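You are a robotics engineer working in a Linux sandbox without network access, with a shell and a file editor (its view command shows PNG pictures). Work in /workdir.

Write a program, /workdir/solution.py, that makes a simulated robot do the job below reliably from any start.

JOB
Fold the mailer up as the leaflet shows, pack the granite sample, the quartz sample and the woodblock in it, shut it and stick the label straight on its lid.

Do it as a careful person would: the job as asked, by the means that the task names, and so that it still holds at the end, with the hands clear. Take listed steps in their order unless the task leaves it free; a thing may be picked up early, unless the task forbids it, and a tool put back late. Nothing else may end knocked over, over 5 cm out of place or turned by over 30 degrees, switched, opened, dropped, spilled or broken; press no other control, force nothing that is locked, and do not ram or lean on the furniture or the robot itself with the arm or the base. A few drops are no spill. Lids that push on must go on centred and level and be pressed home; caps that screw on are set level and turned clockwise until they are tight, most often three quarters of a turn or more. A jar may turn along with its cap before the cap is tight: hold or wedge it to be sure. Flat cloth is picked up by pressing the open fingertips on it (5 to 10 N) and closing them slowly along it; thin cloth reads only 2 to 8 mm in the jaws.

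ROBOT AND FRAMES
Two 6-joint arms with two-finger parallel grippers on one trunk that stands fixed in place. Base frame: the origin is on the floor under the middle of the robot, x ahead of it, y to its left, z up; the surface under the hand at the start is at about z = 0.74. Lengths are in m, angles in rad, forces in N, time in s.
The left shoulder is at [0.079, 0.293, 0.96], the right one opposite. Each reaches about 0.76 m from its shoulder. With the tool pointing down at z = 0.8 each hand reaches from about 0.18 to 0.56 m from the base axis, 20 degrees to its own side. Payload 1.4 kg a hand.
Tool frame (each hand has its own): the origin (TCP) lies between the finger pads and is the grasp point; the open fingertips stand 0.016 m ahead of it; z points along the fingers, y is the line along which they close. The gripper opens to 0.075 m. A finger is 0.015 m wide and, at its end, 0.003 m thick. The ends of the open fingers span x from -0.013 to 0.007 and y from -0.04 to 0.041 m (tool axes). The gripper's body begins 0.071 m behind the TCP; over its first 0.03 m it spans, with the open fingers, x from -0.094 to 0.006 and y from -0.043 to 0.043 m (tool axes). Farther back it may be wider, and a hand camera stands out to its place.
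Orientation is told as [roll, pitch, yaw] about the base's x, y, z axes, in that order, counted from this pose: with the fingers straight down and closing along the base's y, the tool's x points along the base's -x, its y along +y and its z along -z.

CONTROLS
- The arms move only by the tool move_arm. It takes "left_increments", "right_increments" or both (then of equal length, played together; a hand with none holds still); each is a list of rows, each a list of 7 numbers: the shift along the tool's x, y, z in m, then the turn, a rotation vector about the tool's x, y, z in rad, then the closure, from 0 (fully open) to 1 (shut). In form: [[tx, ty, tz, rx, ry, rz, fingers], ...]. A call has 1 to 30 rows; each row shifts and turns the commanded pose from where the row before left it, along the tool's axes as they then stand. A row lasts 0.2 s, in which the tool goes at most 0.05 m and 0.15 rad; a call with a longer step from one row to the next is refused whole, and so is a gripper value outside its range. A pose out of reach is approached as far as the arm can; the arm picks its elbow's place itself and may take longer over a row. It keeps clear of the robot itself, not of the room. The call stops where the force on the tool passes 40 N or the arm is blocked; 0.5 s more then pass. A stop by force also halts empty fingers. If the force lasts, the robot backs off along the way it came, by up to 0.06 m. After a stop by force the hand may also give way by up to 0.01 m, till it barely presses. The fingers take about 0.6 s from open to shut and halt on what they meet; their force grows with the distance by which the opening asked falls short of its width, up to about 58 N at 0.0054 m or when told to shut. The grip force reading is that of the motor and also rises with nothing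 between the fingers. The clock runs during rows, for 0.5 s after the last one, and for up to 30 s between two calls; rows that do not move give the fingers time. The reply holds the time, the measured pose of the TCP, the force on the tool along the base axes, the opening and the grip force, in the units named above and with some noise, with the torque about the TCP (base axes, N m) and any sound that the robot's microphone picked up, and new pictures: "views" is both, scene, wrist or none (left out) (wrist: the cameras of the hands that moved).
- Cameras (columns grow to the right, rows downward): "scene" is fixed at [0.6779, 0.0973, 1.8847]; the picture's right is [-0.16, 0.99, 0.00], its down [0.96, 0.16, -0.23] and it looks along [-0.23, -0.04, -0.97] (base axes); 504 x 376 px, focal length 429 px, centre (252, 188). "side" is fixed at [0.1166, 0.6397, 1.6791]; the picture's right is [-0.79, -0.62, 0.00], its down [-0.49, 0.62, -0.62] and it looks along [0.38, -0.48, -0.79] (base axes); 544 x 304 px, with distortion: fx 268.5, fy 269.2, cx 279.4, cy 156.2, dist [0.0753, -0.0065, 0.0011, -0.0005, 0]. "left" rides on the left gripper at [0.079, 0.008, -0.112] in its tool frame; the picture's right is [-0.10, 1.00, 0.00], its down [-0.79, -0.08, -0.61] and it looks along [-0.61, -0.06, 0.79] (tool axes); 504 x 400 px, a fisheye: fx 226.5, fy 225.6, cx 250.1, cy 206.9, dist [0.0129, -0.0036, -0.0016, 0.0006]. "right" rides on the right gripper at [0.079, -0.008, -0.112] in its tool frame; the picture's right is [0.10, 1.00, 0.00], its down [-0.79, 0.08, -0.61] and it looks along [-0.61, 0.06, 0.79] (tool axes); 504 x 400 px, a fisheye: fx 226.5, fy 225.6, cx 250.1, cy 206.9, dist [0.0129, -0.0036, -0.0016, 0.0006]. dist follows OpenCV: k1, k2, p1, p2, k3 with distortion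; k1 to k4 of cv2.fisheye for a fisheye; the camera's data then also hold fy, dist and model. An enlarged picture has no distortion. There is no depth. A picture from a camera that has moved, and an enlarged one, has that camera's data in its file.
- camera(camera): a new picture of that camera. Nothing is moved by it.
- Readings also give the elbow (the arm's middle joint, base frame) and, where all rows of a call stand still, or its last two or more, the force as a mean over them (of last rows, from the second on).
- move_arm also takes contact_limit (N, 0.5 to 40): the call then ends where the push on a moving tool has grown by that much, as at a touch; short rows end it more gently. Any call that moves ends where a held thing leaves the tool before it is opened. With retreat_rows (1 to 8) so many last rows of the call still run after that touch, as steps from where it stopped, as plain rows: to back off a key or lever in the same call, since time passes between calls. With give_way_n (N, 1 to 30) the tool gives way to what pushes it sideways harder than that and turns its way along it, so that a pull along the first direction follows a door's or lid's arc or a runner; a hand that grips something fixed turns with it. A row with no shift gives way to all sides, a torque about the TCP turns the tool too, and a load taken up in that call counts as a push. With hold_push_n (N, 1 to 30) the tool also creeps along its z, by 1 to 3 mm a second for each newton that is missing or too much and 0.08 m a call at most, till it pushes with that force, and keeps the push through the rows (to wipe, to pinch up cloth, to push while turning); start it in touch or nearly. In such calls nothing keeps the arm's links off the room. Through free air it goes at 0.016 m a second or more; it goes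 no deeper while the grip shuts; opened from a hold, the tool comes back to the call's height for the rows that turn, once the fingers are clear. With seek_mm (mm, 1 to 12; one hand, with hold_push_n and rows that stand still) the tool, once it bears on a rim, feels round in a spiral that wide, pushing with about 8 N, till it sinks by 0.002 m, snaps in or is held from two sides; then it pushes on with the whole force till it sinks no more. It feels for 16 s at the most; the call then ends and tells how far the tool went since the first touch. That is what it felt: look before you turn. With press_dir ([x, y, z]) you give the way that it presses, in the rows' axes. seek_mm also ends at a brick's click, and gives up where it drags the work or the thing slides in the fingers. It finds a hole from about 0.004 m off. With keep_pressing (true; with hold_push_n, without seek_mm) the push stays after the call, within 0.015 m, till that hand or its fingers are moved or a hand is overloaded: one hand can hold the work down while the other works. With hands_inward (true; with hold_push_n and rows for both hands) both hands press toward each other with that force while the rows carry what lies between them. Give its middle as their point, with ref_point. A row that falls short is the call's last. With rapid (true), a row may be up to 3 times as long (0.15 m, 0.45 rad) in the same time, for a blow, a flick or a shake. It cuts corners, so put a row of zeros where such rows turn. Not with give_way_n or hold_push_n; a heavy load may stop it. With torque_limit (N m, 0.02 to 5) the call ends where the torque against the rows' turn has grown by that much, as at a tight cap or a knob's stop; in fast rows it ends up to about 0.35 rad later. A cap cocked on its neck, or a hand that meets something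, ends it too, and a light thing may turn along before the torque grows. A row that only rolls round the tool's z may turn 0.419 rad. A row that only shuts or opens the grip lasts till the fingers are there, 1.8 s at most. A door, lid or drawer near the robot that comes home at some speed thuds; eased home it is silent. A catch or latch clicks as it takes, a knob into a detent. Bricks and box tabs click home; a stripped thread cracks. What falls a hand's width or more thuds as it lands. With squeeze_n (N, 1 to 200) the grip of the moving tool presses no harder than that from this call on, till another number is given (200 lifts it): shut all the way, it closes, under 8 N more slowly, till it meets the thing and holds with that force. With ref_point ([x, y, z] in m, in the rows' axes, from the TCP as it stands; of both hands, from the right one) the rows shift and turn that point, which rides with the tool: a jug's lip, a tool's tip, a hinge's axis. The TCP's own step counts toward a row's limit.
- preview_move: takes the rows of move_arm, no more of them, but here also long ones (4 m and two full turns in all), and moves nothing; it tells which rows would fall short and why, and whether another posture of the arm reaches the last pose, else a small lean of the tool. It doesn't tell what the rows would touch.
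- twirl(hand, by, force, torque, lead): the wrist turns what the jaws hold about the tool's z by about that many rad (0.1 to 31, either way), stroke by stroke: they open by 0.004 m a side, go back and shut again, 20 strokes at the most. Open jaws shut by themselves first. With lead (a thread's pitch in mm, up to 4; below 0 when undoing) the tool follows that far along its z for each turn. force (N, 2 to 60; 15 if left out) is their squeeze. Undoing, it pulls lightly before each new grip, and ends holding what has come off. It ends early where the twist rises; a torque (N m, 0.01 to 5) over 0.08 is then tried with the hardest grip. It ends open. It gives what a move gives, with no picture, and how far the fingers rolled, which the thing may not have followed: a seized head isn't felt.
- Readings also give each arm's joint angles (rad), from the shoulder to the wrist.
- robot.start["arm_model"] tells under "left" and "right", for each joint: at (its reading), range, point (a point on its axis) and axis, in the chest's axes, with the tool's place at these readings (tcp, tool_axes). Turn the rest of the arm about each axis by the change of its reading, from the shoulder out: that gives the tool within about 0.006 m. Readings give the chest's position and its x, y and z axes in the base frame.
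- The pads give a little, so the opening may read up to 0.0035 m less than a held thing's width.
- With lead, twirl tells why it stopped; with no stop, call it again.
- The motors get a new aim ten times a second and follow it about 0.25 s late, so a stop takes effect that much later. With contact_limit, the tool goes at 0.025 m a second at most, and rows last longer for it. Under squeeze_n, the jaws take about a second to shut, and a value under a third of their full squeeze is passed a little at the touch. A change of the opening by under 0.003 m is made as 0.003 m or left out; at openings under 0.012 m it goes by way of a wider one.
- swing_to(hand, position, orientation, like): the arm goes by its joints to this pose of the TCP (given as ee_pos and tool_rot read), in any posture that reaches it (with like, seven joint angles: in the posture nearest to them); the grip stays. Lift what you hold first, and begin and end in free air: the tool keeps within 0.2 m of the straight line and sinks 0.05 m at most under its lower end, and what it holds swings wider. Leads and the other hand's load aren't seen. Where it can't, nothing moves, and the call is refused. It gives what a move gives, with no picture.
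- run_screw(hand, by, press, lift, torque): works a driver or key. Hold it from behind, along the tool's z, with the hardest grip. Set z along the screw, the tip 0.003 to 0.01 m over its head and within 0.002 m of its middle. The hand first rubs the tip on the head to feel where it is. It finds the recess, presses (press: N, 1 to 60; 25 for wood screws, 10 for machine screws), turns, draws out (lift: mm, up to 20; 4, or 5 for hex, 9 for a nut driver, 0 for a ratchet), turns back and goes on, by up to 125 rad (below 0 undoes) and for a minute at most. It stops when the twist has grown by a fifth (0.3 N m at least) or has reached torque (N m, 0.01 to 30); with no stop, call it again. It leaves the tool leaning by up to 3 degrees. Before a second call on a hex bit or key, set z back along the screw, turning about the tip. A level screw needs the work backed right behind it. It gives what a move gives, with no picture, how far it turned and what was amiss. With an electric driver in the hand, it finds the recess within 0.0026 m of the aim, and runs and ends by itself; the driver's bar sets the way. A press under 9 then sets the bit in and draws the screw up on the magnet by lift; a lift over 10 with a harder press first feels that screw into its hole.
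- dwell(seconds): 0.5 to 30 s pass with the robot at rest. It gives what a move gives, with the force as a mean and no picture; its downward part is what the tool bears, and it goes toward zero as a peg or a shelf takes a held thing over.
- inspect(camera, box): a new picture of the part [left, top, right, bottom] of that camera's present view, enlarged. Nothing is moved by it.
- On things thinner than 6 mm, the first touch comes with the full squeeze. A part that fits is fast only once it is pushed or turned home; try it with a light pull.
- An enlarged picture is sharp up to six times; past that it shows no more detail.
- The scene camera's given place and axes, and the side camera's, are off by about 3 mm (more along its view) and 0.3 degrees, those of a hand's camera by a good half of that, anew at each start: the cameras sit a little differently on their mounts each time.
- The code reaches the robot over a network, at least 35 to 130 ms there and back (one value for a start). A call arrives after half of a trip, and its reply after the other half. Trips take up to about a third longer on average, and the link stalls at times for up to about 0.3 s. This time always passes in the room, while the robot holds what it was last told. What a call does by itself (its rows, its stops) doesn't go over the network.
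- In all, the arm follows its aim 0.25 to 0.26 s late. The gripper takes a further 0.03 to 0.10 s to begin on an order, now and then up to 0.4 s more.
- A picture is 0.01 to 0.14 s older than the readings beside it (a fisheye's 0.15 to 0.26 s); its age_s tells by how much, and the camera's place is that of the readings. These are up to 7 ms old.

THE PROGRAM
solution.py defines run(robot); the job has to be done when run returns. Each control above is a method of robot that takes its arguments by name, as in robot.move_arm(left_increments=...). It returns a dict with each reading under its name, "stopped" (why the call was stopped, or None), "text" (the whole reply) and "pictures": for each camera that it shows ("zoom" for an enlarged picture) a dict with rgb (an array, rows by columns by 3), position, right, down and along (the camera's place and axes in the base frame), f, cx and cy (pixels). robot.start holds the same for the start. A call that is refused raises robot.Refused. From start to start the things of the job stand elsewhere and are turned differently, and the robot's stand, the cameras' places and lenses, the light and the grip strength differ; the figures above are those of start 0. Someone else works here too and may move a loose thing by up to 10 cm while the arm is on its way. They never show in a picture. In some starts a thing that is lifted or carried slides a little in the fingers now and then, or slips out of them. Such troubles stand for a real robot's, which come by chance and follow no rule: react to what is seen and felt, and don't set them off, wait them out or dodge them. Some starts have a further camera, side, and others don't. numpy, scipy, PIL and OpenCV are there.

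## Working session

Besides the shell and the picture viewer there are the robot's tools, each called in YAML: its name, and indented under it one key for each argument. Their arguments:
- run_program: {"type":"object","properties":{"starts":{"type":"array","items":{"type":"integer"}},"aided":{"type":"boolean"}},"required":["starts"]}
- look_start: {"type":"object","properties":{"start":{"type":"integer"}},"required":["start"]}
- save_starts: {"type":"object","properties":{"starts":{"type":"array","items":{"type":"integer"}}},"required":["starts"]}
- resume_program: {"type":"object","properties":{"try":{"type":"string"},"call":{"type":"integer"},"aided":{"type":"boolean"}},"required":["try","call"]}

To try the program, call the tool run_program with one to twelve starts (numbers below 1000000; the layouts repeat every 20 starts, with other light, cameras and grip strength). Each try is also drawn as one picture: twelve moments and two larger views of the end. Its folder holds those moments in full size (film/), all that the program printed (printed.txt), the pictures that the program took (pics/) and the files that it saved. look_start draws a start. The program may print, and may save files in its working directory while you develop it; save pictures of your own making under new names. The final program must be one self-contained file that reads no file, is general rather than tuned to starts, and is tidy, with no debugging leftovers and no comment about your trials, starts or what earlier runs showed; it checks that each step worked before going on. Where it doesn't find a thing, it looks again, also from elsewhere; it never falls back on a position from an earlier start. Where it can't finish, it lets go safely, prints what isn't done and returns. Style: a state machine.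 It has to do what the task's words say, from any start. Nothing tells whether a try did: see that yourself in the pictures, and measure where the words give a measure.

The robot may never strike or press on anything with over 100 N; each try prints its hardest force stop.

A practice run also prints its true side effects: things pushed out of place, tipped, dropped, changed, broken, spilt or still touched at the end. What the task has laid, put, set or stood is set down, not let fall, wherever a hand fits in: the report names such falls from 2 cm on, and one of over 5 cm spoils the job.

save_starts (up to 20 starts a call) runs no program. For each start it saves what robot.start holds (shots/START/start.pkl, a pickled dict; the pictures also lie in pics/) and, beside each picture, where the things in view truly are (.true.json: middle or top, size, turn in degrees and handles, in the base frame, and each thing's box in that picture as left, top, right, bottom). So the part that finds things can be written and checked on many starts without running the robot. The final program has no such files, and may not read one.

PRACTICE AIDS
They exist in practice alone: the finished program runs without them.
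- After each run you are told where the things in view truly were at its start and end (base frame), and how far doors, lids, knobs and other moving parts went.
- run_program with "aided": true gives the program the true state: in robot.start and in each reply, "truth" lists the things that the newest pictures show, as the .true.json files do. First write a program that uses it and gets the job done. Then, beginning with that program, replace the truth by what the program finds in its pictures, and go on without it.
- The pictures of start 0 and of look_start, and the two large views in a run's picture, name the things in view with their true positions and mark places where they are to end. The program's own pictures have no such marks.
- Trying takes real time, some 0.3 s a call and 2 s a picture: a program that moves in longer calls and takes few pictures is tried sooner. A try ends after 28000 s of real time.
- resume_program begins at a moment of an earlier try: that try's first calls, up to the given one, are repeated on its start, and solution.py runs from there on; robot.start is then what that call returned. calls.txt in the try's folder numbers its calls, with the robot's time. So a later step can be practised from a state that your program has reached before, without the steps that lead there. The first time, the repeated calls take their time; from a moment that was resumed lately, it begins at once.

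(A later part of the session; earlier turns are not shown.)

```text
start 127: the program ran to its end; ended at 1098 s after 593 calls; force stops 0; side effects: none; picture: runs/064_start127/film.png
truly, at the start (base frame, m): mailer middle [0.469, 0.162, 0.741], turned -138.0 degrees; granite sample middle [0.524, 0.361, 0.749], turned 75.0 degrees; mailer inside top [0.471, 0.159, 0.743], turned -138.0 degrees; quartz sample middle [0.349, 0.425, 0.749], turned -122.0 degrees; woodblock middle [0.387, -0.16, 0.749], turned 75.0 degrees; label middle [0.478, -0.271, 0.815], turned -88.0 degrees; mailer right inner wall middle [0.318, 0.024, 0.741], turned to 0.0 degrees (shut 90.0, open 0.0); mailer right wall top middle [0.343, 0.047, 0.741], turned to 0.0 degrees (shut 90.0, open 0.0); mailer right back ear middle [0.436, 0.011, 0.741], turned to 0.0 degrees (shut 90.0, open 0.0); mailer right outer wall middle [0.369, 0.071, 0.741], turned to -0.0 degrees (shut 90.0, open 0.0); mailer right lid wing middle [0.505, -0.049, 0.741], turned to 0.0 degrees (shut 90.0, open 0.0); mailer right front ear middle [0.315, 0.142, 0.741], turned to -0.0 degrees (shut 90.0, open 0.0); label feeder middle [0.521, -0.269, 0.777], turned -88.0 degrees; mailer back wall middle [0.53, 0.095, 0.741], turned to -0.0 degrees (shut 90.0, open 0.0); mailer lid middle [0.59, 0.029, 0.741], turned to -0.0 degrees (shut 90.0, open 0.0); mailer front wall middle [0.408, 0.228, 0.741], turned to 0.0 degrees (shut 90.0, open 0.0)
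truly, at the end (base frame, m): mailer middle [0.414, 0.067, 0.741], turned -69.0 degrees; granite sample middle [0.414, 0.067, 0.752], turned 111.0 degrees; mailer inside top [0.418, 0.068, 0.743], turned -69.0 degrees; quartz sample middle [0.399, 0.117, 0.752], turned -66.0 degrees; woodblock middle [0.436, 0.019, 0.752], turned 107.0 degrees; label middle [0.43, 0.045, 0.842], turned -69.0 degrees; mailer left wall top middle [0.378, 0.16, 0.805], turned to 81.0 degrees (shut 90.0, open 0.0); mailer left lid wing middle [0.379, 0.149, 0.818], turned to 95.2 degrees (shut 90.0, open 0.0); mailer left outer wall middle [0.377, 0.163, 0.773], turned to 89.6 degrees (shut 90.0, open 0.0); mailer left front ear middle [0.348, 0.148, 0.771], turned to 89.5 degrees (shut 90.0, open 0.0); mailer left inner wall middle [0.38, 0.157, 0.775], turned to 98.3 degrees (shut 90.0, open 0.0); mailer left back ear middle [0.408, 0.172, 0.771], turned to 89.5 degrees (shut 90.0, open 0.0); label feeder middle [0.521, -0.269, 0.777], turned -88.0 degrees; mailer tuck flap middle [0.355, 0.044, 0.86], turned to 53.5 degrees (shut 90.0, open 0.0)
truly, parts that move: mailer right inner wall turns from 90 (shut) to 0 (open) degrees: 0 at the start, -1.6 to 111.1 on the way, 98.7 at the end; mailer right wall top turns from 90 (shut) to 0 (open) degrees: 0 at the start, 0 to 97.7 on the way, 80.5 at the end; mailer right back ear turns from 90 (shut) to 0 (open) degrees: 0 at the start, 0 to 158.5 on the way, 89.5 at the end; mailer right outer wall turns from 90 (shut) to 0 (open) degrees: -0 at the start, -4.7 to 91.4 on the way, 89.6 at the end; mailer right lid wing turns from 90 (shut) to 0 (open) degrees: 0 at the start, -0.6 to 162.2 on the way, 95.8 at the end; mailer right front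 ear turns from 90 (shut) to 0 (open) degrees: -0 at the start, -15.8 to 152.6 on the way, 89.5 at the end; mailer back wall turns from 90 (shut) to 0 (open) degrees: -0 at the start, -0 to 91.2 on the way, 91.2 at the end; mailer lid turns from 90 (shut) to 0 (open) degrees: -0 at the start, -14.9 to 86.9 on the way, 86.9 at the end
sides: the left side does not come up
check: the label does not sit straight in its place
check: the label does not sit straight in its place
check: the label does not sit straight in its place
check: the label does not sit straight in its place
Not done: the job stops at the step check.

start 128: the program ran to its end; ended at 992 s after 481 calls; force stops 1, the hardest at 43 N; side effects: none; picture: runs/064_start128/film.png
truly, at the start (base frame, m): mailer middle [0.34, 0.088, 0.741], turned -82.0 degrees; granite sample middle [0.36, 0.367, 0.749], turned 77.0 degrees; mailer inside top [0.344, 0.089, 0.743], turned -82.0 degrees; quartz sample middle [0.473, 0.328, 0.749], turned -34.0 degrees; woodblock middle [0.359, -0.371, 0.749], turned 57.0 degrees; label middle [0.478, -0.317, 0.815], turned -82.0 degrees; label feeder middle [0.521, -0.31, 0.777], turned -82.0 degrees; mailer left inner wall middle [0.311, 0.29, 0.741], turned to 0.0 degrees (shut 90.0, open 0.0); mailer left wall top middle [0.316, 0.256, 0.741], turned to 0.0 degrees (shut 90.0, open 0.0); mailer left outer wall middle [0.321, 0.222, 0.741], turned to -0.0 degrees (shut 90.0, open 0.0); mailer left front ear middle [0.234, 0.201, 0.741], turned to -0.0 degrees (shut 90.0, open 0.0); mailer left back ear middle [0.41, 0.226, 0.741], turned to 0.0 degrees (shut 90.0, open 0.0); mailer right inner wall middle [0.368, -0.114, 0.741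], turned to 0.0 degrees (shut 90.0, open 0.0)
truly, at the end (base frame, m): mailer middle [0.43, 0.078, 0.741], turned -69.0 degrees; granite sample middle [0.429, 0.078, 0.752], turned 111.0 degrees; mailer inside top [0.433, 0.08, 0.743], turned -69.0 degrees; quartz sample middle [0.415, 0.131, 0.752], turned -65.0 degrees; woodblock middle [0.456, 0.03, 0.752], turned 107.0 degrees; label middle [0.478, -0.317, 0.815], turned -82.0 degrees; mailer left wall top middle [0.393, 0.171, 0.805], turned to 81.5 degrees (shut 90.0, open 0.0); mailer left lid wing middle [0.395, 0.161, 0.822], turned to 95.3 degrees (shut 90.0, open 0.0); mailer left front ear middle [0.363, 0.16, 0.771], turned to 89.5 degrees (shut 90.0, open 0.0); mailer left outer wall middle [0.392, 0.174, 0.773], turned to 89.6 degrees (shut 90.0, open 0.0); mailer left inner wall middle [0.395, 0.168, 0.775], turned to 97.7 degrees (shut 90.0, open 0.0); label feeder middle [0.521, -0.31, 0.777], turned -82.0 degrees; mailer left back ear middle [0.423, 0.183, 0.771], turned to 89.5 degrees (shut 90.0, open 0.0); mailer tuck flap middle [0.374, 0.056, 0.868], turned to 54.0 degrees (shut 90.0, open 0.0)
truly, parts that move: mailer left inner wall turns from 90 (shut) to 0 (open) degrees: 0 at the start, -3.2 to 109.6 on the way, 97.7 at the end; mailer left wall top turns from 90 (shut) to 0 (open) degrees: 0 at the start, 0 to 160.2 on the way, 81.5 at the end; mailer left outer wall turns from 90 (shut) to 0 (open) degrees: -0 at the start, -14.8 to 89.9 on the way, 89.6 at the end; mailer left front ear turns from 90 (shut) to 0 (open) degrees: -0 at the start, -21.7 to 163.1 on the way, 89.5 at the end; mailer left back ear turns from 90 (shut) to 0 (open) degrees: 0 at the start, 0 to 162.4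 on the way, 89.5 at the end; mailer right inner wall turns from 90 (shut) to 0 (open) degrees: 0 at the start, -0.2 to 109.8 on the way, 98.2 at the end; mailer left lid wing turns from 90 (shut) to 0 (open) degrees: 0 at the start, -3 to 160.7 on the way, 95.3 at the end; mailer back wall turns from 90 (shut) to 0 (open) degrees: -0 at the start, -0 to 91.6 on the way, 91.2 at the end
first_side: a move was stopped on its way
shut: the lid panel is folded by 46 degrees only
shut: the lid hangs too low for its flap to be tucked in
shut: the lid hangs too low for its flap to be tucked in
shut: the lid hangs too low for its flap to be tucked in
Not done: the job stops at the step shut.

start 129: the program ran to its end; ended at 896 s after 467 calls; force stops 1, the hardest at 40 N; side effects: none; picture: runs/064_start129/film.png
truly, at the start (base frame, m): mailer middle [0.451, 0.098, 0.741], turned -47.0 degrees; granite sample middle [0.338, 0.438, 0.749], turned -150.0 degrees; mailer inside top [0.454, 0.101, 0.743], turned -47.0 degrees; quartz sample middle [0.46, 0.427, 0.749], turned 153.0 degrees; woodblock middle [0.455, -0.282, 0.749], turned 39.0 degrees; label middle [0.532, -0.187, 0.815], turned -95.0 degrees; mailer left wall top middle [0.336, 0.223, 0.741], turned to 0.0 degrees (shut 90.0, open 0.0); mailer left inner wall middle [0.313, 0.248, 0.741], turned to 0.0 degrees (shut 90.0, open 0.0); mailer left outer wall middle [0.36, 0.197, 0.741], turned to -0.0 degrees (shut 90.0, open 0.0); mailer left front ear middle [0.3, 0.13, 0.741], turned to -0.0 degrees (shut 90.0, open 0.0); mailer left back ear middle [0.431, 0.251, 0.741], turned to 0.0 degrees (shut 90.0, open 0.0); mailer front wall middle [0.385, 0.037, 0.741],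 turned to 0.0 degrees (shut 90.0, open 0.0); mailer left lid wing middle [0.505, 0.305, 0.741], turned to 0.0 degrees (shut 90.0, open 0.0); mailer back wall middle [0.518, 0.159, 0.741], turned to -0.0 degrees (shut 90.0, open 0.0); mailer lid middle [0.583, 0.22, 0.741], turned to -0.0 degrees (shut 90.0, open 0.0); mailer right outer wall middle [0.543, -0.001, 0.741], turned to -0.0 degrees (shut 90.0, open 0.0)
truly, at the end (base frame, m): mailer middle [0.412, 0.123, 0.741], turned -88.0 degrees; granite sample middle [0.337, 0.464, 0.749], turned -149.0 degrees; mailer inside top [0.416, 0.123, 0.743], turned -88.0 degrees; quartz sample middle [0.483, 0.433, 0.749], turned 153.0 degrees; woodblock middle [0.455, -0.282, 0.749], turned 39.0 degrees; label middle [0.532, -0.187, 0.815], turned -95.0 degrees; mailer left front ear middle [0.376, 0.222, 0.772], turned to 89.5 degrees (shut 90.0, open 0.0); mailer left wall top middle [0.409, 0.223, 0.805], turned to 84.7 degrees (shut 90.0, open 0.0); mailer left lid wing middle [0.47, 0.24, 0.863], turned to 0.6 degrees (shut 90.0, open 0.0); mailer left outer wall middle [0.409, 0.226, 0.773], turned to 89.6 degrees (shut 90.0, open 0.0); mailer left inner wall middle [0.409, 0.219, 0.774], turned to 94.6 degrees (shut 90.0, open 0.0); mailer left back ear middle [0.442, 0.224, 0.772], turned to 89.5 degrees (shut 90.0, open 0.0); mailer front wall middle [0.353, 0.121, 0.773], turned to 89.5 degrees (shut 90.0, open 0.0); mailer tuck flap middle [0.476, 0.125, 0.947], turned to 0.0 degrees (shut 90.0, open 0.0); mailer lid middle [0.474, 0.125, 0.862], turned to -0.3 degrees (shut 90.0, open 0.0)
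truly, parts that move: mailer left wall top turns from 90 (shut) to 0 (open) degrees: 0 at the start, 0 to 97.3 on the way, 84.7 at the end; mailer left inner wall turns from 90 (shut) to 0 (open) degrees: 0 at the start, -1.6 to 110.7 on the way, 94.6 at the end; mailer left outer wall turns from 90 (shut) to 0 (open) degrees: -0 at the start, -0.1 to 90.4 on the way, 89.6 at the end; mailer left front ear turns from 90 (shut) to 0 (open) degrees: -0 at the start, -19.9 to 158.4 on the way, 89.5 at the end; mailer left back ear turns from 90 (shut) to 0 (open) degrees: 0 at the start, 0 to 162.5 on the way, 89.5 at the end; mailer front wall turns from 90 (shut) to 0 (open) degrees: 0 at the start, -0.1 to 143.5 on the way, 89.5 at the end; mailer left lid wing turns from 90 (shut) to 0 (open) degrees: 0 at the start, 0 to 0.9 on the way, 0.6 at the end; mailer back wall turns from 90 (shut) to 0 (open) degrees: -0 at the start, -0 to 90.3 on the way, 89.2 at the end
second_side: a move was stopped on its way
second_side: a move was stopped on its way
second_side: a move was stopped on its way
second_side: a move was stopped on its way
Not done: the job stops at the step second_side.

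start 133: the program ran to its end; ended at 875 s after 449 calls; force stops 2, the hardest at 41 N; side effects: none; picture: runs/064_start133/film.png
truly, at the start (base frame, m): mailer middle [0.451, 0.333, 0.741], turned 157.0 degrees; granite sample middle [0.544, 0.53, 0.749], turned -96.0 degrees; mailer inside top [0.45, 0.33, 0.743], turned 157.0 degrees; quartz sample middle [0.65, 0.425, 0.749], turned 12.0 degrees; woodblock middle [0.44, -0.259, 0.749], turned -174.0 degrees; label middle [0.656, -0.085, 0.815], turned -107.0 degrees; mailer right back ear middle [0.301, 0.3, 0.741], turned to 0.0 degrees (shut 90.0, open 0.0); mailer right lid wing middle [0.276, 0.211, 0.741], turned to 0.0 degrees (shut 90.0, open 0.0); mailer right outer wall middle [0.327, 0.385, 0.741], turned to -0.0 degrees (shut 90.0, open 0.0); mailer right wall top middle [0.295, 0.399, 0.741], turned to -0.0 degrees (shut 90.0, open 0.0); mailer right inner wall middle [0.263, 0.412, 0.741], turned to -0.0 degrees (shut 90.0, open 0.0); mailer back wall middle [0.416, 0.25, 0.741], turned to -0.0 degrees (shut 90.0, open 0.0); mailer lid middle [0.382, 0.168, 0.741], turned to -0.0 degrees (shut 90.0, open 0.0); mailer right front ear middle [0.369, 0.464, 0.741], turned to -0.0 degrees (shut 90.0, open 0.0); mailer tuck flap middle [0.349, 0.089, 0.741], turned to -0.0 degrees (shut 90.0, open 0.0); mailer front wall middle [0.486, 0.416, 0.741], turned to 0.0 degrees (shut 90.0, open 0.0)
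truly, at the end (base frame, m): mailer middle [0.44, 0.196, 0.741], turned -136.0 degrees; granite sample middle [0.544, 0.53, 0.749], turned -96.0 degrees; mailer inside top [0.442, 0.193, 0.743], turned -136.0 degrees; quartz sample middle [0.625, 0.482, 0.749], turned 4.0 degrees; woodblock middle [0.44, -0.259, 0.749], turned -174.0 degrees; label middle [0.656, -0.085, 0.815], turned -107.0 degrees; mailer front wall middle [0.392, 0.246, 0.771], turned to 70.2 degrees (shut 90.0, open 0.0); mailer left front ear middle [0.484, 0.3, 0.779], turned to 81.7 degrees (shut 90.0, open 0.0); mailer right front ear middle [0.333, 0.156, 0.779], turned to 78.4 degrees (shut 90.0, open 0.0); mailer left inner wall middle [0.541, 0.293, 0.819], turned to 51.7 degrees (shut 90.0, open 0.0); mailer left wall top middle [0.549, 0.3, 0.788], turned to 17.6 degrees (shut 90.0, open 0.0); mailer left outer wall middle [0.531, 0.283, 0.763], turned to 43.3 degrees (shut 90.0, open 0.0); mailer right outer wall middle [0.345, 0.106, 0.757], turned to 29.0 degrees (shut 90.0, open 0.0); mailer right inner wall middle [0.31, 0.072, 0.804], turned to 0.2 degrees (shut 90.0, open 0.0); mailer right wall top middle [0.324, 0.085, 0.775], turned to 27.7 degrees (shut 90.0, open 0.0); mailer left back ear middle [0.557, 0.223, 0.781], turned to 82.6 degrees (shut 90.0, open 0.0)
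truly, parts that move: mailer right back ear turns from 90 (shut) to 0 (open) degrees: 0 at the start, 0 to 164.8 on the way, 63.9 at the end; mailer right lid wing turns from 90 (shut) to 0 (open) degrees: 0 at the start, 0 to 0.4 on the way, 0.2 at the end; mailer right outer wall turns from 90 (shut) to 0 (open) degrees: -0 at the start, -4 to 87.7 on the way, 29 at the end; mailer right wall top turns from 90 (shut) to 0 (open) degrees: -0 at the start, -0 to 66.2 on the way, 27.7 at the end; mailer right inner wall turns from 90 (shut) to 0 (open) degrees: -0 at the start, -0.3 to 13.6 on the way, 0.2 at the end; mailer back wall turns from 90 (shut) to 0 (open) degrees: -0 at the start, -0.1 to 89.3 on the way, 89.1 at the end; mailer lid turns from 90 (shut) to 0 (open) degrees: -0 at the start, -5.8 to -0 on the way, -1.3 at the end; mailer right front ear turns from 90 (shut) to 0 (open) degrees: -0 at the start, -22 to 157 on the way, 78.4 at the end
first_side: a move was stopped on its way
first_side: the left side's tabs do not click home
first_side: a move was stopped on its way
letting go: the mailer is not to be made out
letting go: the mailer is not to be made out
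letting go: the mailer is not to be made out
letting go: the mailer is not to be made out

start 139: the program ran to its end; ended at 1045 s after 572 calls; force stops 0; side effects: none; picture: runs/064_start139/film.png
truly, at the start (base frame, m): mailer middle [0.417, 0.176, 0.741], turned 136.0 degrees; granite sample middle [0.337, 0.403, 0.749], turned 135.0 degrees; mailer inside top [0.414, 0.174, 0.743], turned 136.0 degrees; quartz sample middle [0.489, 0.382, 0.749], turned -50.0 degrees; woodblock middle [0.322, -0.201, 0.749], turned -46.0 degrees; label middle [0.493, -0.218, 0.815], turned -81.0 degrees; mailer tuck flap middle [0.235, -0.016, 0.741], turned to -0.0 degrees (shut 90.0, open 0.0); mailer right wall top middle [0.294, 0.293, 0.741], turned to 0.0 degrees (shut 90.0, open 0.0); mailer right inner wall middle [0.269, 0.317, 0.741], turned to 0.0 degrees (shut 90.0, open 0.0); mailer right outer wall middle [0.319, 0.269, 0.741], turned to -0.0 degrees (shut 90.0, open 0.0); mailer lid middle [0.294, 0.046, 0.741], turned to -0.0 degrees (shut 90.0, open 0.0); mailer right back ear middle [0.264, 0.199, 0.741], turned to 0.0 degrees (shut 90.0, open 0.0); mailer left lid wing middle [0.377, -0.034, 0.741], turned to 0.0 degrees (shut 90.0, open 0.0); mailer right front ear middle [0.387, 0.328, 0.741], turned to -0.0 degrees (shut 90.0, open 0.0); mailer back wall middle [0.355, 0.111, 0.741], turned to -0.0 degrees (shut 90.0, open 0.0); mailer right lid wing middle [0.21, 0.125, 0.741], turned to 0.0 degrees (shut 90.0, open 0.0)
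truly, at the end (base frame, m): mailer middle [0.445, 0.099, 0.741], turned -61.0 degrees; granite sample middle [0.445, 0.1, 0.752], turned 117.0 degrees; mailer inside top [0.448, 0.101, 0.743], turned -61.0 degrees; quartz sample middle [0.421, 0.151, 0.752], turned -59.0 degrees; woodblock middle [0.473, 0.054, 0.752], turned -65.0 degrees; label middle [0.493, -0.218, 0.815], turned -81.0 degrees; mailer left wall top middle [0.396, 0.187, 0.805], turned to 80.3 degrees (shut 90.0, open 0.0); mailer left lid wing middle [0.399, 0.178, 0.822], turned to 92.0 degrees (shut 90.0, open 0.0); mailer left outer wall middle [0.395, 0.189, 0.773], turned to 89.6 degrees (shut 90.0, open 0.0); mailer left front ear middle [0.368, 0.171, 0.771], turned to 89.5 degrees (shut 90.0, open 0.0); mailer left inner wall middle [0.398, 0.183, 0.775], turned to 99.0 degrees (shut 90.0, open 0.0); mailer left back ear middle [0.424, 0.202, 0.771], turned to 89.5 degrees (shut 90.0, open 0.0); mailer tuck flap middle [0.393, 0.07, 0.866], turned to 54.9 degrees (shut 90.0, open 0.0); mailer lid middle [0.456, 0.105, 0.84], turned to 51.4 degrees (shut 90.0, open 0.0); label feeder middle [0.536, -0.211, 0.777], turned -81.0 degrees
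truly, parts that move: mailer tuck flap turns from 90 (shut) to 0 (open) degrees: -0 at the start, -1.1 to 115.1 on the way, 54.9 at the end; mailer right wall top turns from 90 (shut) to 0 (open) degrees: 0 at the start, -0.1 to 98.3 on the way, 82 at the end; mailer right inner wall turns from 90 (shut) to 0 (open) degrees: 0 at the start, -0.4 to 110.7 on the way, 97.3 at the end; mailer right outer wall turns from 90 (shut) to 0 (open) degrees: -0 at the start, -4.3 to 90.4 on the way, 89.6 at the end; mailer lid turns from 90 (shut) to 0 (open) degrees: -0 at the start, -13.7 to 86.7 on the way, 51.4 at the end; mailer right back ear turns from 90 (shut) to 0 (open) degrees: 0 at the start, 0 to 161.7 on the way, 89.5 at the end; mailer left lid wing turns from 90 (shut) to 0 (open) degrees: 0 at the start, 0 to 155.3 on the way, 92 at the end; mailer right front ear turns from 90 (shut) to 0 (open) degrees: -0 at the start, -18 to 155.5 on the way, 89.5 at the end
shut: the tuck flap has come down on the front wall
shut: the lid panel is folded by 53 degrees only
shut: the lid hangs too low for its flap to be tucked in
shut: the lid hangs too low for its flap to be tucked in
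Not done: the job stops at the step shut.

start 126: the program ran to its end; ended at 842 s after 422 calls; force stops 2, the hardest at 43 N; side effects: sample box right back ear is still touched; sample box right front ear is still touched; picture: runs/064_start126/film.png
truly, at the start (base frame, m): mailer middle [0.49, -0.028, 0.741], turned 14.0 degrees; granite sample middle [0.292, 0.241, 0.749], turned 67.0 degrees; mailer inside top [0.489, -0.024, 0.743], turned 14.0 degrees; quartz sample middle [0.397, 0.41, 0.749], turned 116.0 degrees; woodblock middle [0.268, -0.184, 0.749], turned 28.0 degrees; label middle [0.44, -0.254, 0.815], turned -98.0 degrees; mailer left lid wing middle [0.334, 0.118, 0.741], turned to 0.0 degrees (shut 90.0, open 0.0); mailer left back ear middle [0.346, 0.027, 0.741], turned to 0.0 degrees (shut 90.0, open 0.0); mailer lid middle [0.446, 0.146, 0.741], turned to -0.0 degrees (shut 90.0, open 0.0); mailer left inner wall middle [0.292, -0.078, 0.741], turned to 0.0 degrees (shut 90.0, open 0.0); mailer left wall top middle [0.325, -0.07, 0.741], turned to 0.0 degrees (shut 90.0, open 0.0); mailer tuck flap middle [0.425, 0.228, 0.741], turned to -0.0 degrees (shut 90.0, open 0.0); mailer left outer wall middle [0.359, -0.061, 0.741], turned to -0.0 degrees (shut 90.0, open 0.0); mailer left front ear middle [0.389, -0.146, 0.741], turned to -0.0 degrees (shut 90.0, open 0.0); mailer back wall middle [0.468, 0.06, 0.741], turned to -0.0 degrees (shut 90.0, open 0.0); label feeder middle [0.483, -0.26, 0.777], turned -98.0 degrees
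truly, at the end (base frame, m): mailer middle [0.4, 0.031, 0.742], turned -89.0 degrees; granite sample middle [0.265, 0.511, 0.749], turned 62.0 degrees; mailer inside top [0.404, 0.031, 0.743], turned -89.0 degrees; quartz sample middle [0.348, 0.43, 0.749], turned 116.0 degrees; woodblock middle [0.268, -0.184, 0.749], turned 28.0 degrees; label middle [0.44, -0.254, 0.815], turned -98.0 degrees; mailer right back ear middle [0.436, -0.069, 0.773], turned to 88.2 degrees (shut 90.0, open 0.0); mailer right outer wall middle [0.402, -0.099, 0.759], turned to 33.8 degrees (shut 90.0, open 0.0); mailer right front ear middle [0.365, -0.073, 0.774], turned to 81.5 degrees (shut 90.0, open 0.0); mailer right wall top middle [0.403, -0.126, 0.78], turned to 30.8 degrees (shut 90.0, open 0.0); mailer right inner wall middle [0.403, -0.14, 0.811], turned to 0.8 degrees (shut 90.0, open 0.0); mailer right lid wing middle [0.466, -0.083, 0.863], turned to 0.4 degrees (shut 90.0, open 0.0); mailer back wall middle [0.46, 0.032, 0.773], turned to 87.6 degrees (shut 90.0, open 0.0); mailer front wall middle [0.337, 0.03, 0.773], turned to 83.7 degrees (shut 90.0, open 0.0); mailer lid middle [0.464, 0.032, 0.862], turned to 0.0 degrees (shut 90.0, open 0.0); mailer left front ear middle [0.361, 0.138, 0.774], turned to 72.5 degrees (shut 90.0, open 0.0)
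truly, parts that move: mailer left lid wing turns from 90 (shut) to 0 (open) degrees: 0 at the start, -0.5 to 3.7 on the way, 2.7 at the end; mailer left back ear turns from 90 (shut) to 0 (open) degrees: 0 at the start, 0 to 163.2 on the way, 85.3 at the end; mailer lid turns from 90 (shut) to 0 (open) degrees: -0 at the start, -2.4 to -0 on the way, 0 at the end; mailer left inner wall turns from 90 (shut) to 0 (open) degrees: 0 at the start, -1.6 to 12.7 on the way, 4.5 at the end; mailer left wall top turns from 90 (shut) to 0 (open) degrees: 0 at the start, 0 to 94.5 on the way, 47.5 at the end; mailer tuck flap turns from 90 (shut) to 0 (open) degrees: -0 at the start, -0 to 0.3 on the way, 0.2 at the end; mailer left outer wall turns from 90 (shut) to 0 (open) degrees: -0 at the start, -0 to 90.4 on the way, 27.9 at the end; mailer left front ear turns from 90 (shut) to 0 (open) degrees: -0 at the start, -10.2 to 155.9 on the way, 72.5 at the end
clear: the sample no longer lies where it was
front_wall: a move was stopped on its way
first_side: a move was stopped on its way
first_side: the left side's tabs do not click home

start 130: the program ran to its end; ended at 508 s after 270 calls; force stops 0; side effects: none; picture: runs/064_start130/film.png
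truly, at the start (base frame, m): mailer middle [0.453, 0.157, 0.741], turned 49.0 degrees; granite sample middle [0.602, 0.427, 0.749], turned -116.0 degrees; mailer inside top [0.45, 0.16, 0.743], turned 49.0 degrees; quartz sample middle [0.326, 0.418, 0.749], turned -109.0 degrees; woodblock middle [0.386, -0.279, 0.749], turned 125.0 degrees; label middle [0.546, -0.13, 0.815], turned -98.0 degrees; mailer lid middle [0.318, 0.275, 0.741], turned to -0.0 degrees (shut 90.0, open 0.0); mailer back wall middle [0.384, 0.217, 0.741], turned to -0.0 degrees (shut 90.0, open 0.0); mailer right lid wing middle [0.393, 0.363, 0.741], turned to 0.0 degrees (shut 90.0, open 0.0); mailer right back ear middle [0.469, 0.311, 0.741], turned to 0.0 degrees (shut 90.0, open 0.0); mailer tuck flap middle [0.253, 0.331, 0.741], turned to -0.0 degrees (shut 90.0, open 0.0); mailer left lid wing middle [0.241, 0.189, 0.741], turned to 0.0 degrees (shut 90.0, open 0.0); mailer left back ear middle [0.302, 0.121, 0.741], turned to 0.0 degrees (shut 90.0, open 0.0); mailer right outer wall middle [0.542, 0.259, 0.741], turned to -0.0 degrees (shut 90.0, open 0.0); mailer right wall top middle [0.564, 0.285, 0.741], turned to 0.0 degrees (shut 90.0, open 0.0); mailer left outer wall middle [0.364, 0.056, 0.741], turned to -0.0 degrees (shut 90.0, open 0.0)
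truly, at the end (base frame, m): mailer middle [0.363, 0.126, 0.742], turned -98.0 degrees; granite sample middle [0.597, 0.448, 0.749], turned -116.0 degrees; mailer inside top [0.367, 0.126, 0.743], turned -98.0 degrees; quartz sample middle [0.349, 0.5, 0.749], turned -109.0 degrees; woodblock middle [0.386, -0.279, 0.749], turned 125.0 degrees; label middle [0.546, -0.13, 0.815], turned -98.0 degrees; mailer left inner wall middle [0.39, 0.328, 0.742], turned to -0.0 degrees (shut 90.0, open 0.0); mailer left front ear middle [0.334, 0.237, 0.778], turned to 77.9 degrees (shut 90.0, open 0.0); mailer left wall top middle [0.386, 0.294, 0.742], turned to 0.8 degrees (shut 90.0, open 0.0); mailer left outer wall middle [0.381, 0.26, 0.742], turned to 0.0 degrees (shut 90.0, open 0.0); mailer front wall middle [0.295, 0.136, 0.771], turned to 72.4 degrees (shut 90.0, open 0.0); mailer left back ear middle [0.465, 0.215, 0.768], turned to 86.6 degrees (shut 90.0, open 0.0)
truly, parts that move: mailer lid turns from 90 (shut) to 0 (open) degrees: -0 at the start, -0 to 0.1 on the way, -0 at the end; mailer back wall turns from 90 (shut) to 0 (open) degrees: -0 at the start, -0.2 to 0.1 on the way, 0 at the end; mailer right lid wing turns from 90 (shut) to 0 (open) degrees: 0 at the start, 0 to 0.5 on the way, 0.4 at the end; mailer right back ear turns from 90 (shut) to 0 (open) degrees: 0 at the start, 0 to 157.2 on the way, 81.6 at the end; mailer tuck flap turns from 90 (shut) to 0 (open) degrees: -0 at the start, -0 to 0.4 on the way, 0.4 at the end; mailer left lid wing turns from 90 (shut) to 0 (open) degrees: 0 at the start, 0 to 1.3 on the way, 1.3 at the end; mailer left back ear turns from 90 (shut) to 0 (open) degrees: 0 at the start, 0 to 166 on the way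, 86.6 at the end; mailer right outer wall turns from 90 (shut) to 0 (open) degrees: -0 at the start, -10.8 to 0.2 on the way, 0 at the end
sides: the right outer panel is folded by 0 degrees only
sides: the right outer panel is folded by 2 degrees only
sides: the right outer panel is folded by 3 degrees only
sides: the right outer panel is folded by 3 degrees only
Not done: the job stops at the step sides.

start 132: the program ran to its end; ended at 998 s after 515 calls; force stops 2, the hardest at 40 N; side effects: none; picture: runs/064_start132/film.png
truly, at the start (base frame, m): mailer middle [0.426, 0.05, 0.741], turned -74.0 degrees; granite sample middle [0.359, 0.374, 0.749], turned 96.0 degrees; mailer inside top [0.43, 0.051, 0.743], turned -74.0 degrees; quartz sample middle [0.451, 0.307, 0.749], turned 0.0 degrees; woodblock middle [0.331, -0.282, 0.749], turned -76.0 degrees; label middle [0.525, -0.244, 0.815], turned -72.0 degrees; mailer right front ear middle [0.375, -0.095, 0.741], turned to -0.0 degrees (shut 90.0, open 0.0); mailer left front ear middle [0.306, 0.147, 0.741], turned to -0.0 degrees (shut 90.0, open 0.0); mailer left outer wall middle [0.389, 0.18, 0.741], turned to -0.0 degrees (shut 90.0, open 0.0); mailer left wall top middle [0.379, 0.214, 0.741], turned to 0.0 degrees (shut 90.0, open 0.0); mailer front wall middle [0.339, 0.026, 0.741], turned to 0.0 degrees (shut 90.0, open 0.0); mailer right outer wall middle [0.463, -0.08, 0.741], turned to -0.0 degrees (shut 90.0, open 0.0); mailer right wall top middle [0.472, -0.113, 0.741], turned to 0.0 degrees (shut 90.0, open 0.0); mailer left inner wall middle [0.37, 0.247, 0.741], turned to 0.0 degrees (shut 90.0, open 0.0); mailer right inner wall middle [0.482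, -0.146, 0.741], turned to 0.0 degrees (shut 90.0, open 0.0); mailer left back ear middle [0.477, 0.196, 0.741], turned to 0.0 degrees (shut 90.0, open 0.0)
truly, at the end (base frame, m): mailer middle [0.375, 0.108, 0.741], turned -74.0 degrees; granite sample middle [0.359, 0.374, 0.749], turned 96.0 degrees; mailer inside top [0.378, 0.109, 0.743], turned -74.0 degrees; quartz sample middle [0.49, 0.33, 0.749], turned -1.0 degrees; woodblock middle [0.331, -0.282, 0.749], turned -76.0 degrees; label middle [0.525, -0.244, 0.815], turned -72.0 degrees; mailer left lid wing middle [0.408, 0.237, 0.862], turned to 0.5 degrees (shut 90.0, open 0.0); mailer left wall top middle [0.348, 0.205, 0.805], turned to 79.7 degrees (shut 90.0, open 0.0); mailer left front ear middle [0.316, 0.196, 0.772], turned to 89.5 degrees (shut 90.0, open 0.0); mailer left outer wall middle [0.347, 0.208, 0.773], turned to 89.6 degrees (shut 90.0, open 0.0); mailer left inner wall middle [0.349, 0.201, 0.775], turned to 99.5 degrees (shut 90.0, open 0.0); mailer left back ear middle [0.381, 0.214, 0.773], turned to 89.5 degrees (shut 90.0, open 0.0); mailer tuck flap middle [0.444, 0.128, 0.947], turned to -0.4 degrees (shut 90.0, open 0.0); mailer lid middle [0.439, 0.126, 0.862], turned to 0.1 degrees (shut 90.0, open 0.0); mailer front wall middle [0.318, 0.092, 0.773], turned to 90.2 degrees (shut 90.0, open 0.0); mailer back wall middle [0.433, 0.125, 0.773], turned to 86.3 degrees (shut 90.0, open 0.0)
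truly, parts that move: mailer right front ear turns from 90 (shut) to 0 (open) degrees: -0 at the start, -15.8 to 153.9 on the way, 77.6 at the end; mailer left front ear turns from 90 (shut) to 0 (open) degrees: -0 at the start, -14.2 to 148.7 on the way, 89.5 at the end; mailer left outer wall turns from 90 (shut) to 0 (open) degrees: -0 at the start, -0 to 92 on the way, 89.6 at the end; mailer left wall top turns from 90 (shut) to 0 (open) degrees: 0 at the start, 0 to 91.6 on the way, 79.7 at the end; mailer front wall turns from 90 (shut) to 0 (open) degrees: 0 at the start, 0 to 141.7 on the way, 90.2 at the end; mailer right outer wall turns from 90 (shut) to 0 (open) degrees: -0 at the start, -3.9 to 90.4 on the way, 12.3 at the end; mailer right wall top turns from 90 (shut) to 0 (open) degrees: 0 at the start, 0 to 97.5 on the way, 37.4 at the end; mailer left inner wall turns from 90 (shut) to 0 (open) degrees: 0 at the start, -1.6 to 109.3 on the way, 99.5 at the end
second_side: a move was stopped on its way
second_side: a move was stopped on its way
second_side: a move was stopped on its way
second_side: the right side's tabs do not click home
Not done: the job stops at the step second_side.

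start 123: the program ran to its end; ended at 641 s after 319 calls; force stops 1, the hardest at 43 N; side effects: none; picture: runs/064_start123/film.png
truly, at the start (base frame, m): mailer middle [0.454, -0.037, 0.741], turned -106.0 degrees; granite sample middle [0.538, 0.384, 0.749], turned -96.0 degrees; mailer inside top [0.458, -0.038, 0.743], turned -106.0 degrees; quartz sample middle [0.627, 0.218, 0.749], turned 64.0 degrees; woodblock middle [0.433, -0.449, 0.749], turned -84.0 degrees; label middle [0.567, -0.387, 0.815], turned -88.0 degrees; mailer right front ear middle [0.334, -0.133, 0.741], turned to -0.0 degrees (shut 90.0, open 0.0); mailer right outer wall middle [0.417, -0.167, 0.741], turned to -0.0 degrees (shut 90.0, open 0.0); mailer right wall top middle [0.407, -0.2, 0.741], turned to 0.0 degrees (shut 90.0, open 0.0); mailer right inner wall middle [0.398, -0.233, 0.741], turned to 0.0 degrees (shut 90.0, open 0.0); mailer front wall middle [0.368, -0.012, 0.741], turned to 0.0 degrees (shut 90.0, open 0.0); mailer right back ear middle [0.505, -0.183, 0.741], turned to 0.0 degrees (shut 90.0, open 0.0); mailer back wall middle [0.541, -0.062, 0.741], turned to -0.0 degrees (shut 90.0, open 0.0); mailer left front ear middle [0.404, 0.109, 0.741], turned to -0.0 degrees (shut 90.0, open 0.0); mailer right lid wing middle [0.595, -0.198, 0.741], turned to 0.0 degrees (shut 90.0, open 0.0); mailer left outer wall middle [0.492, 0.093, 0.741], turned to -0.0 degrees (shut 90.0, open 0.0)
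truly, at the end (base frame, m): mailer middle [0.378, 0.054, 0.741], turned -99.0 degrees; granite sample middle [0.538, 0.384, 0.749], turned -96.0 degrees; mailer inside top [0.382, 0.054, 0.743], turned -99.0 degrees; quartz sample middle [0.612, 0.239, 0.749], turned 64.0 degrees; woodblock middle [0.433, -0.449, 0.749], turned -84.0 degrees; label middle [0.567, -0.387, 0.815], turned -88.0 degrees; mailer left wall top middle [0.4, 0.2, 0.791], turned to 24.4 degrees (shut 90.0, open 0.0); mailer left inner wall middle [0.397, 0.18, 0.817], turned to 60.9 degrees (shut 90.0, open 0.0); mailer left front ear middle [0.358, 0.161, 0.774], turned to 83.3 degrees (shut 90.0, open 0.0); mailer left outer wall middle [0.397, 0.178, 0.765], turned to 47.4 degrees (shut 90.0, open 0.0); mailer right inner wall middle [0.351, -0.12, 0.807], turned to -0.0 degrees (shut 90.0, open 0.0); mailer right wall top middle [0.354, -0.103, 0.777], turned to 28.9 degrees (shut 90.0, open 0.0); mailer left back ear middle [0.455, 0.146, 0.781], turned to 85.8 degrees (shut 90.0, open 0.0); label feeder middle [0.61, -0.385, 0.777], turned -88.0 degrees; mailer front wall middle [0.317, 0.064, 0.773], turned to 85.0 degrees (shut 90.0, open 0.0)
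truly, parts that move: mailer right front ear turns from 90 (shut) to 0 (open) degrees: -0 at the start, -22.3 to 154.7 on the way, 78.1 at the end; mailer right outer wall turns from 90 (shut) to 0 (open) degrees: -0 at the start, -0 to 86.1 on the way, 31.2 at the end; mailer right wall top turns from 90 (shut) to 0 (open) degrees: 0 at the start, 0 to 68.2 on the way, 28.9 at the end; mailer right inner wall turns from 90 (shut) to 0 (open) degrees: 0 at the start, -0.2 to 13.4 on the way, -0 at the end; mailer front wall turns from 90 (shut) to 0 (open) degrees: 0 at the start, 0 to 144.4 on the way, 85 at the end; mailer right back ear turns from 90 (shut) to 0 (open) degrees: 0 at the start, 0 to 165.2 on the way, 86.6 at the end; mailer back wall turns from 90 (shut) to 0 (open) degrees: -0 at the start, -0 to 92.3 on the way, 43.8 at the end; mailer left front ear turns from 90 (shut) to 0 (open) degrees: -0 at the start, -9.3 to 158.7 on the way, 83.3 at the end
back_wall: a move was stopped on its way
back_wall: the back wall's ear is not in the jaws
back_wall: the back wall does not stand up
first_side: a move was stopped on its way
first_side: the mailer is not to be made out
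letting go: the mailer is not to be made out
letting go: the mailer is not to be made out
letting go: the mailer is not to be made out
letting go: the mailer is not to be made out
back_wall: the back wall's ear is not in the jaws
Not done: the job stops at the step back_wall.
```

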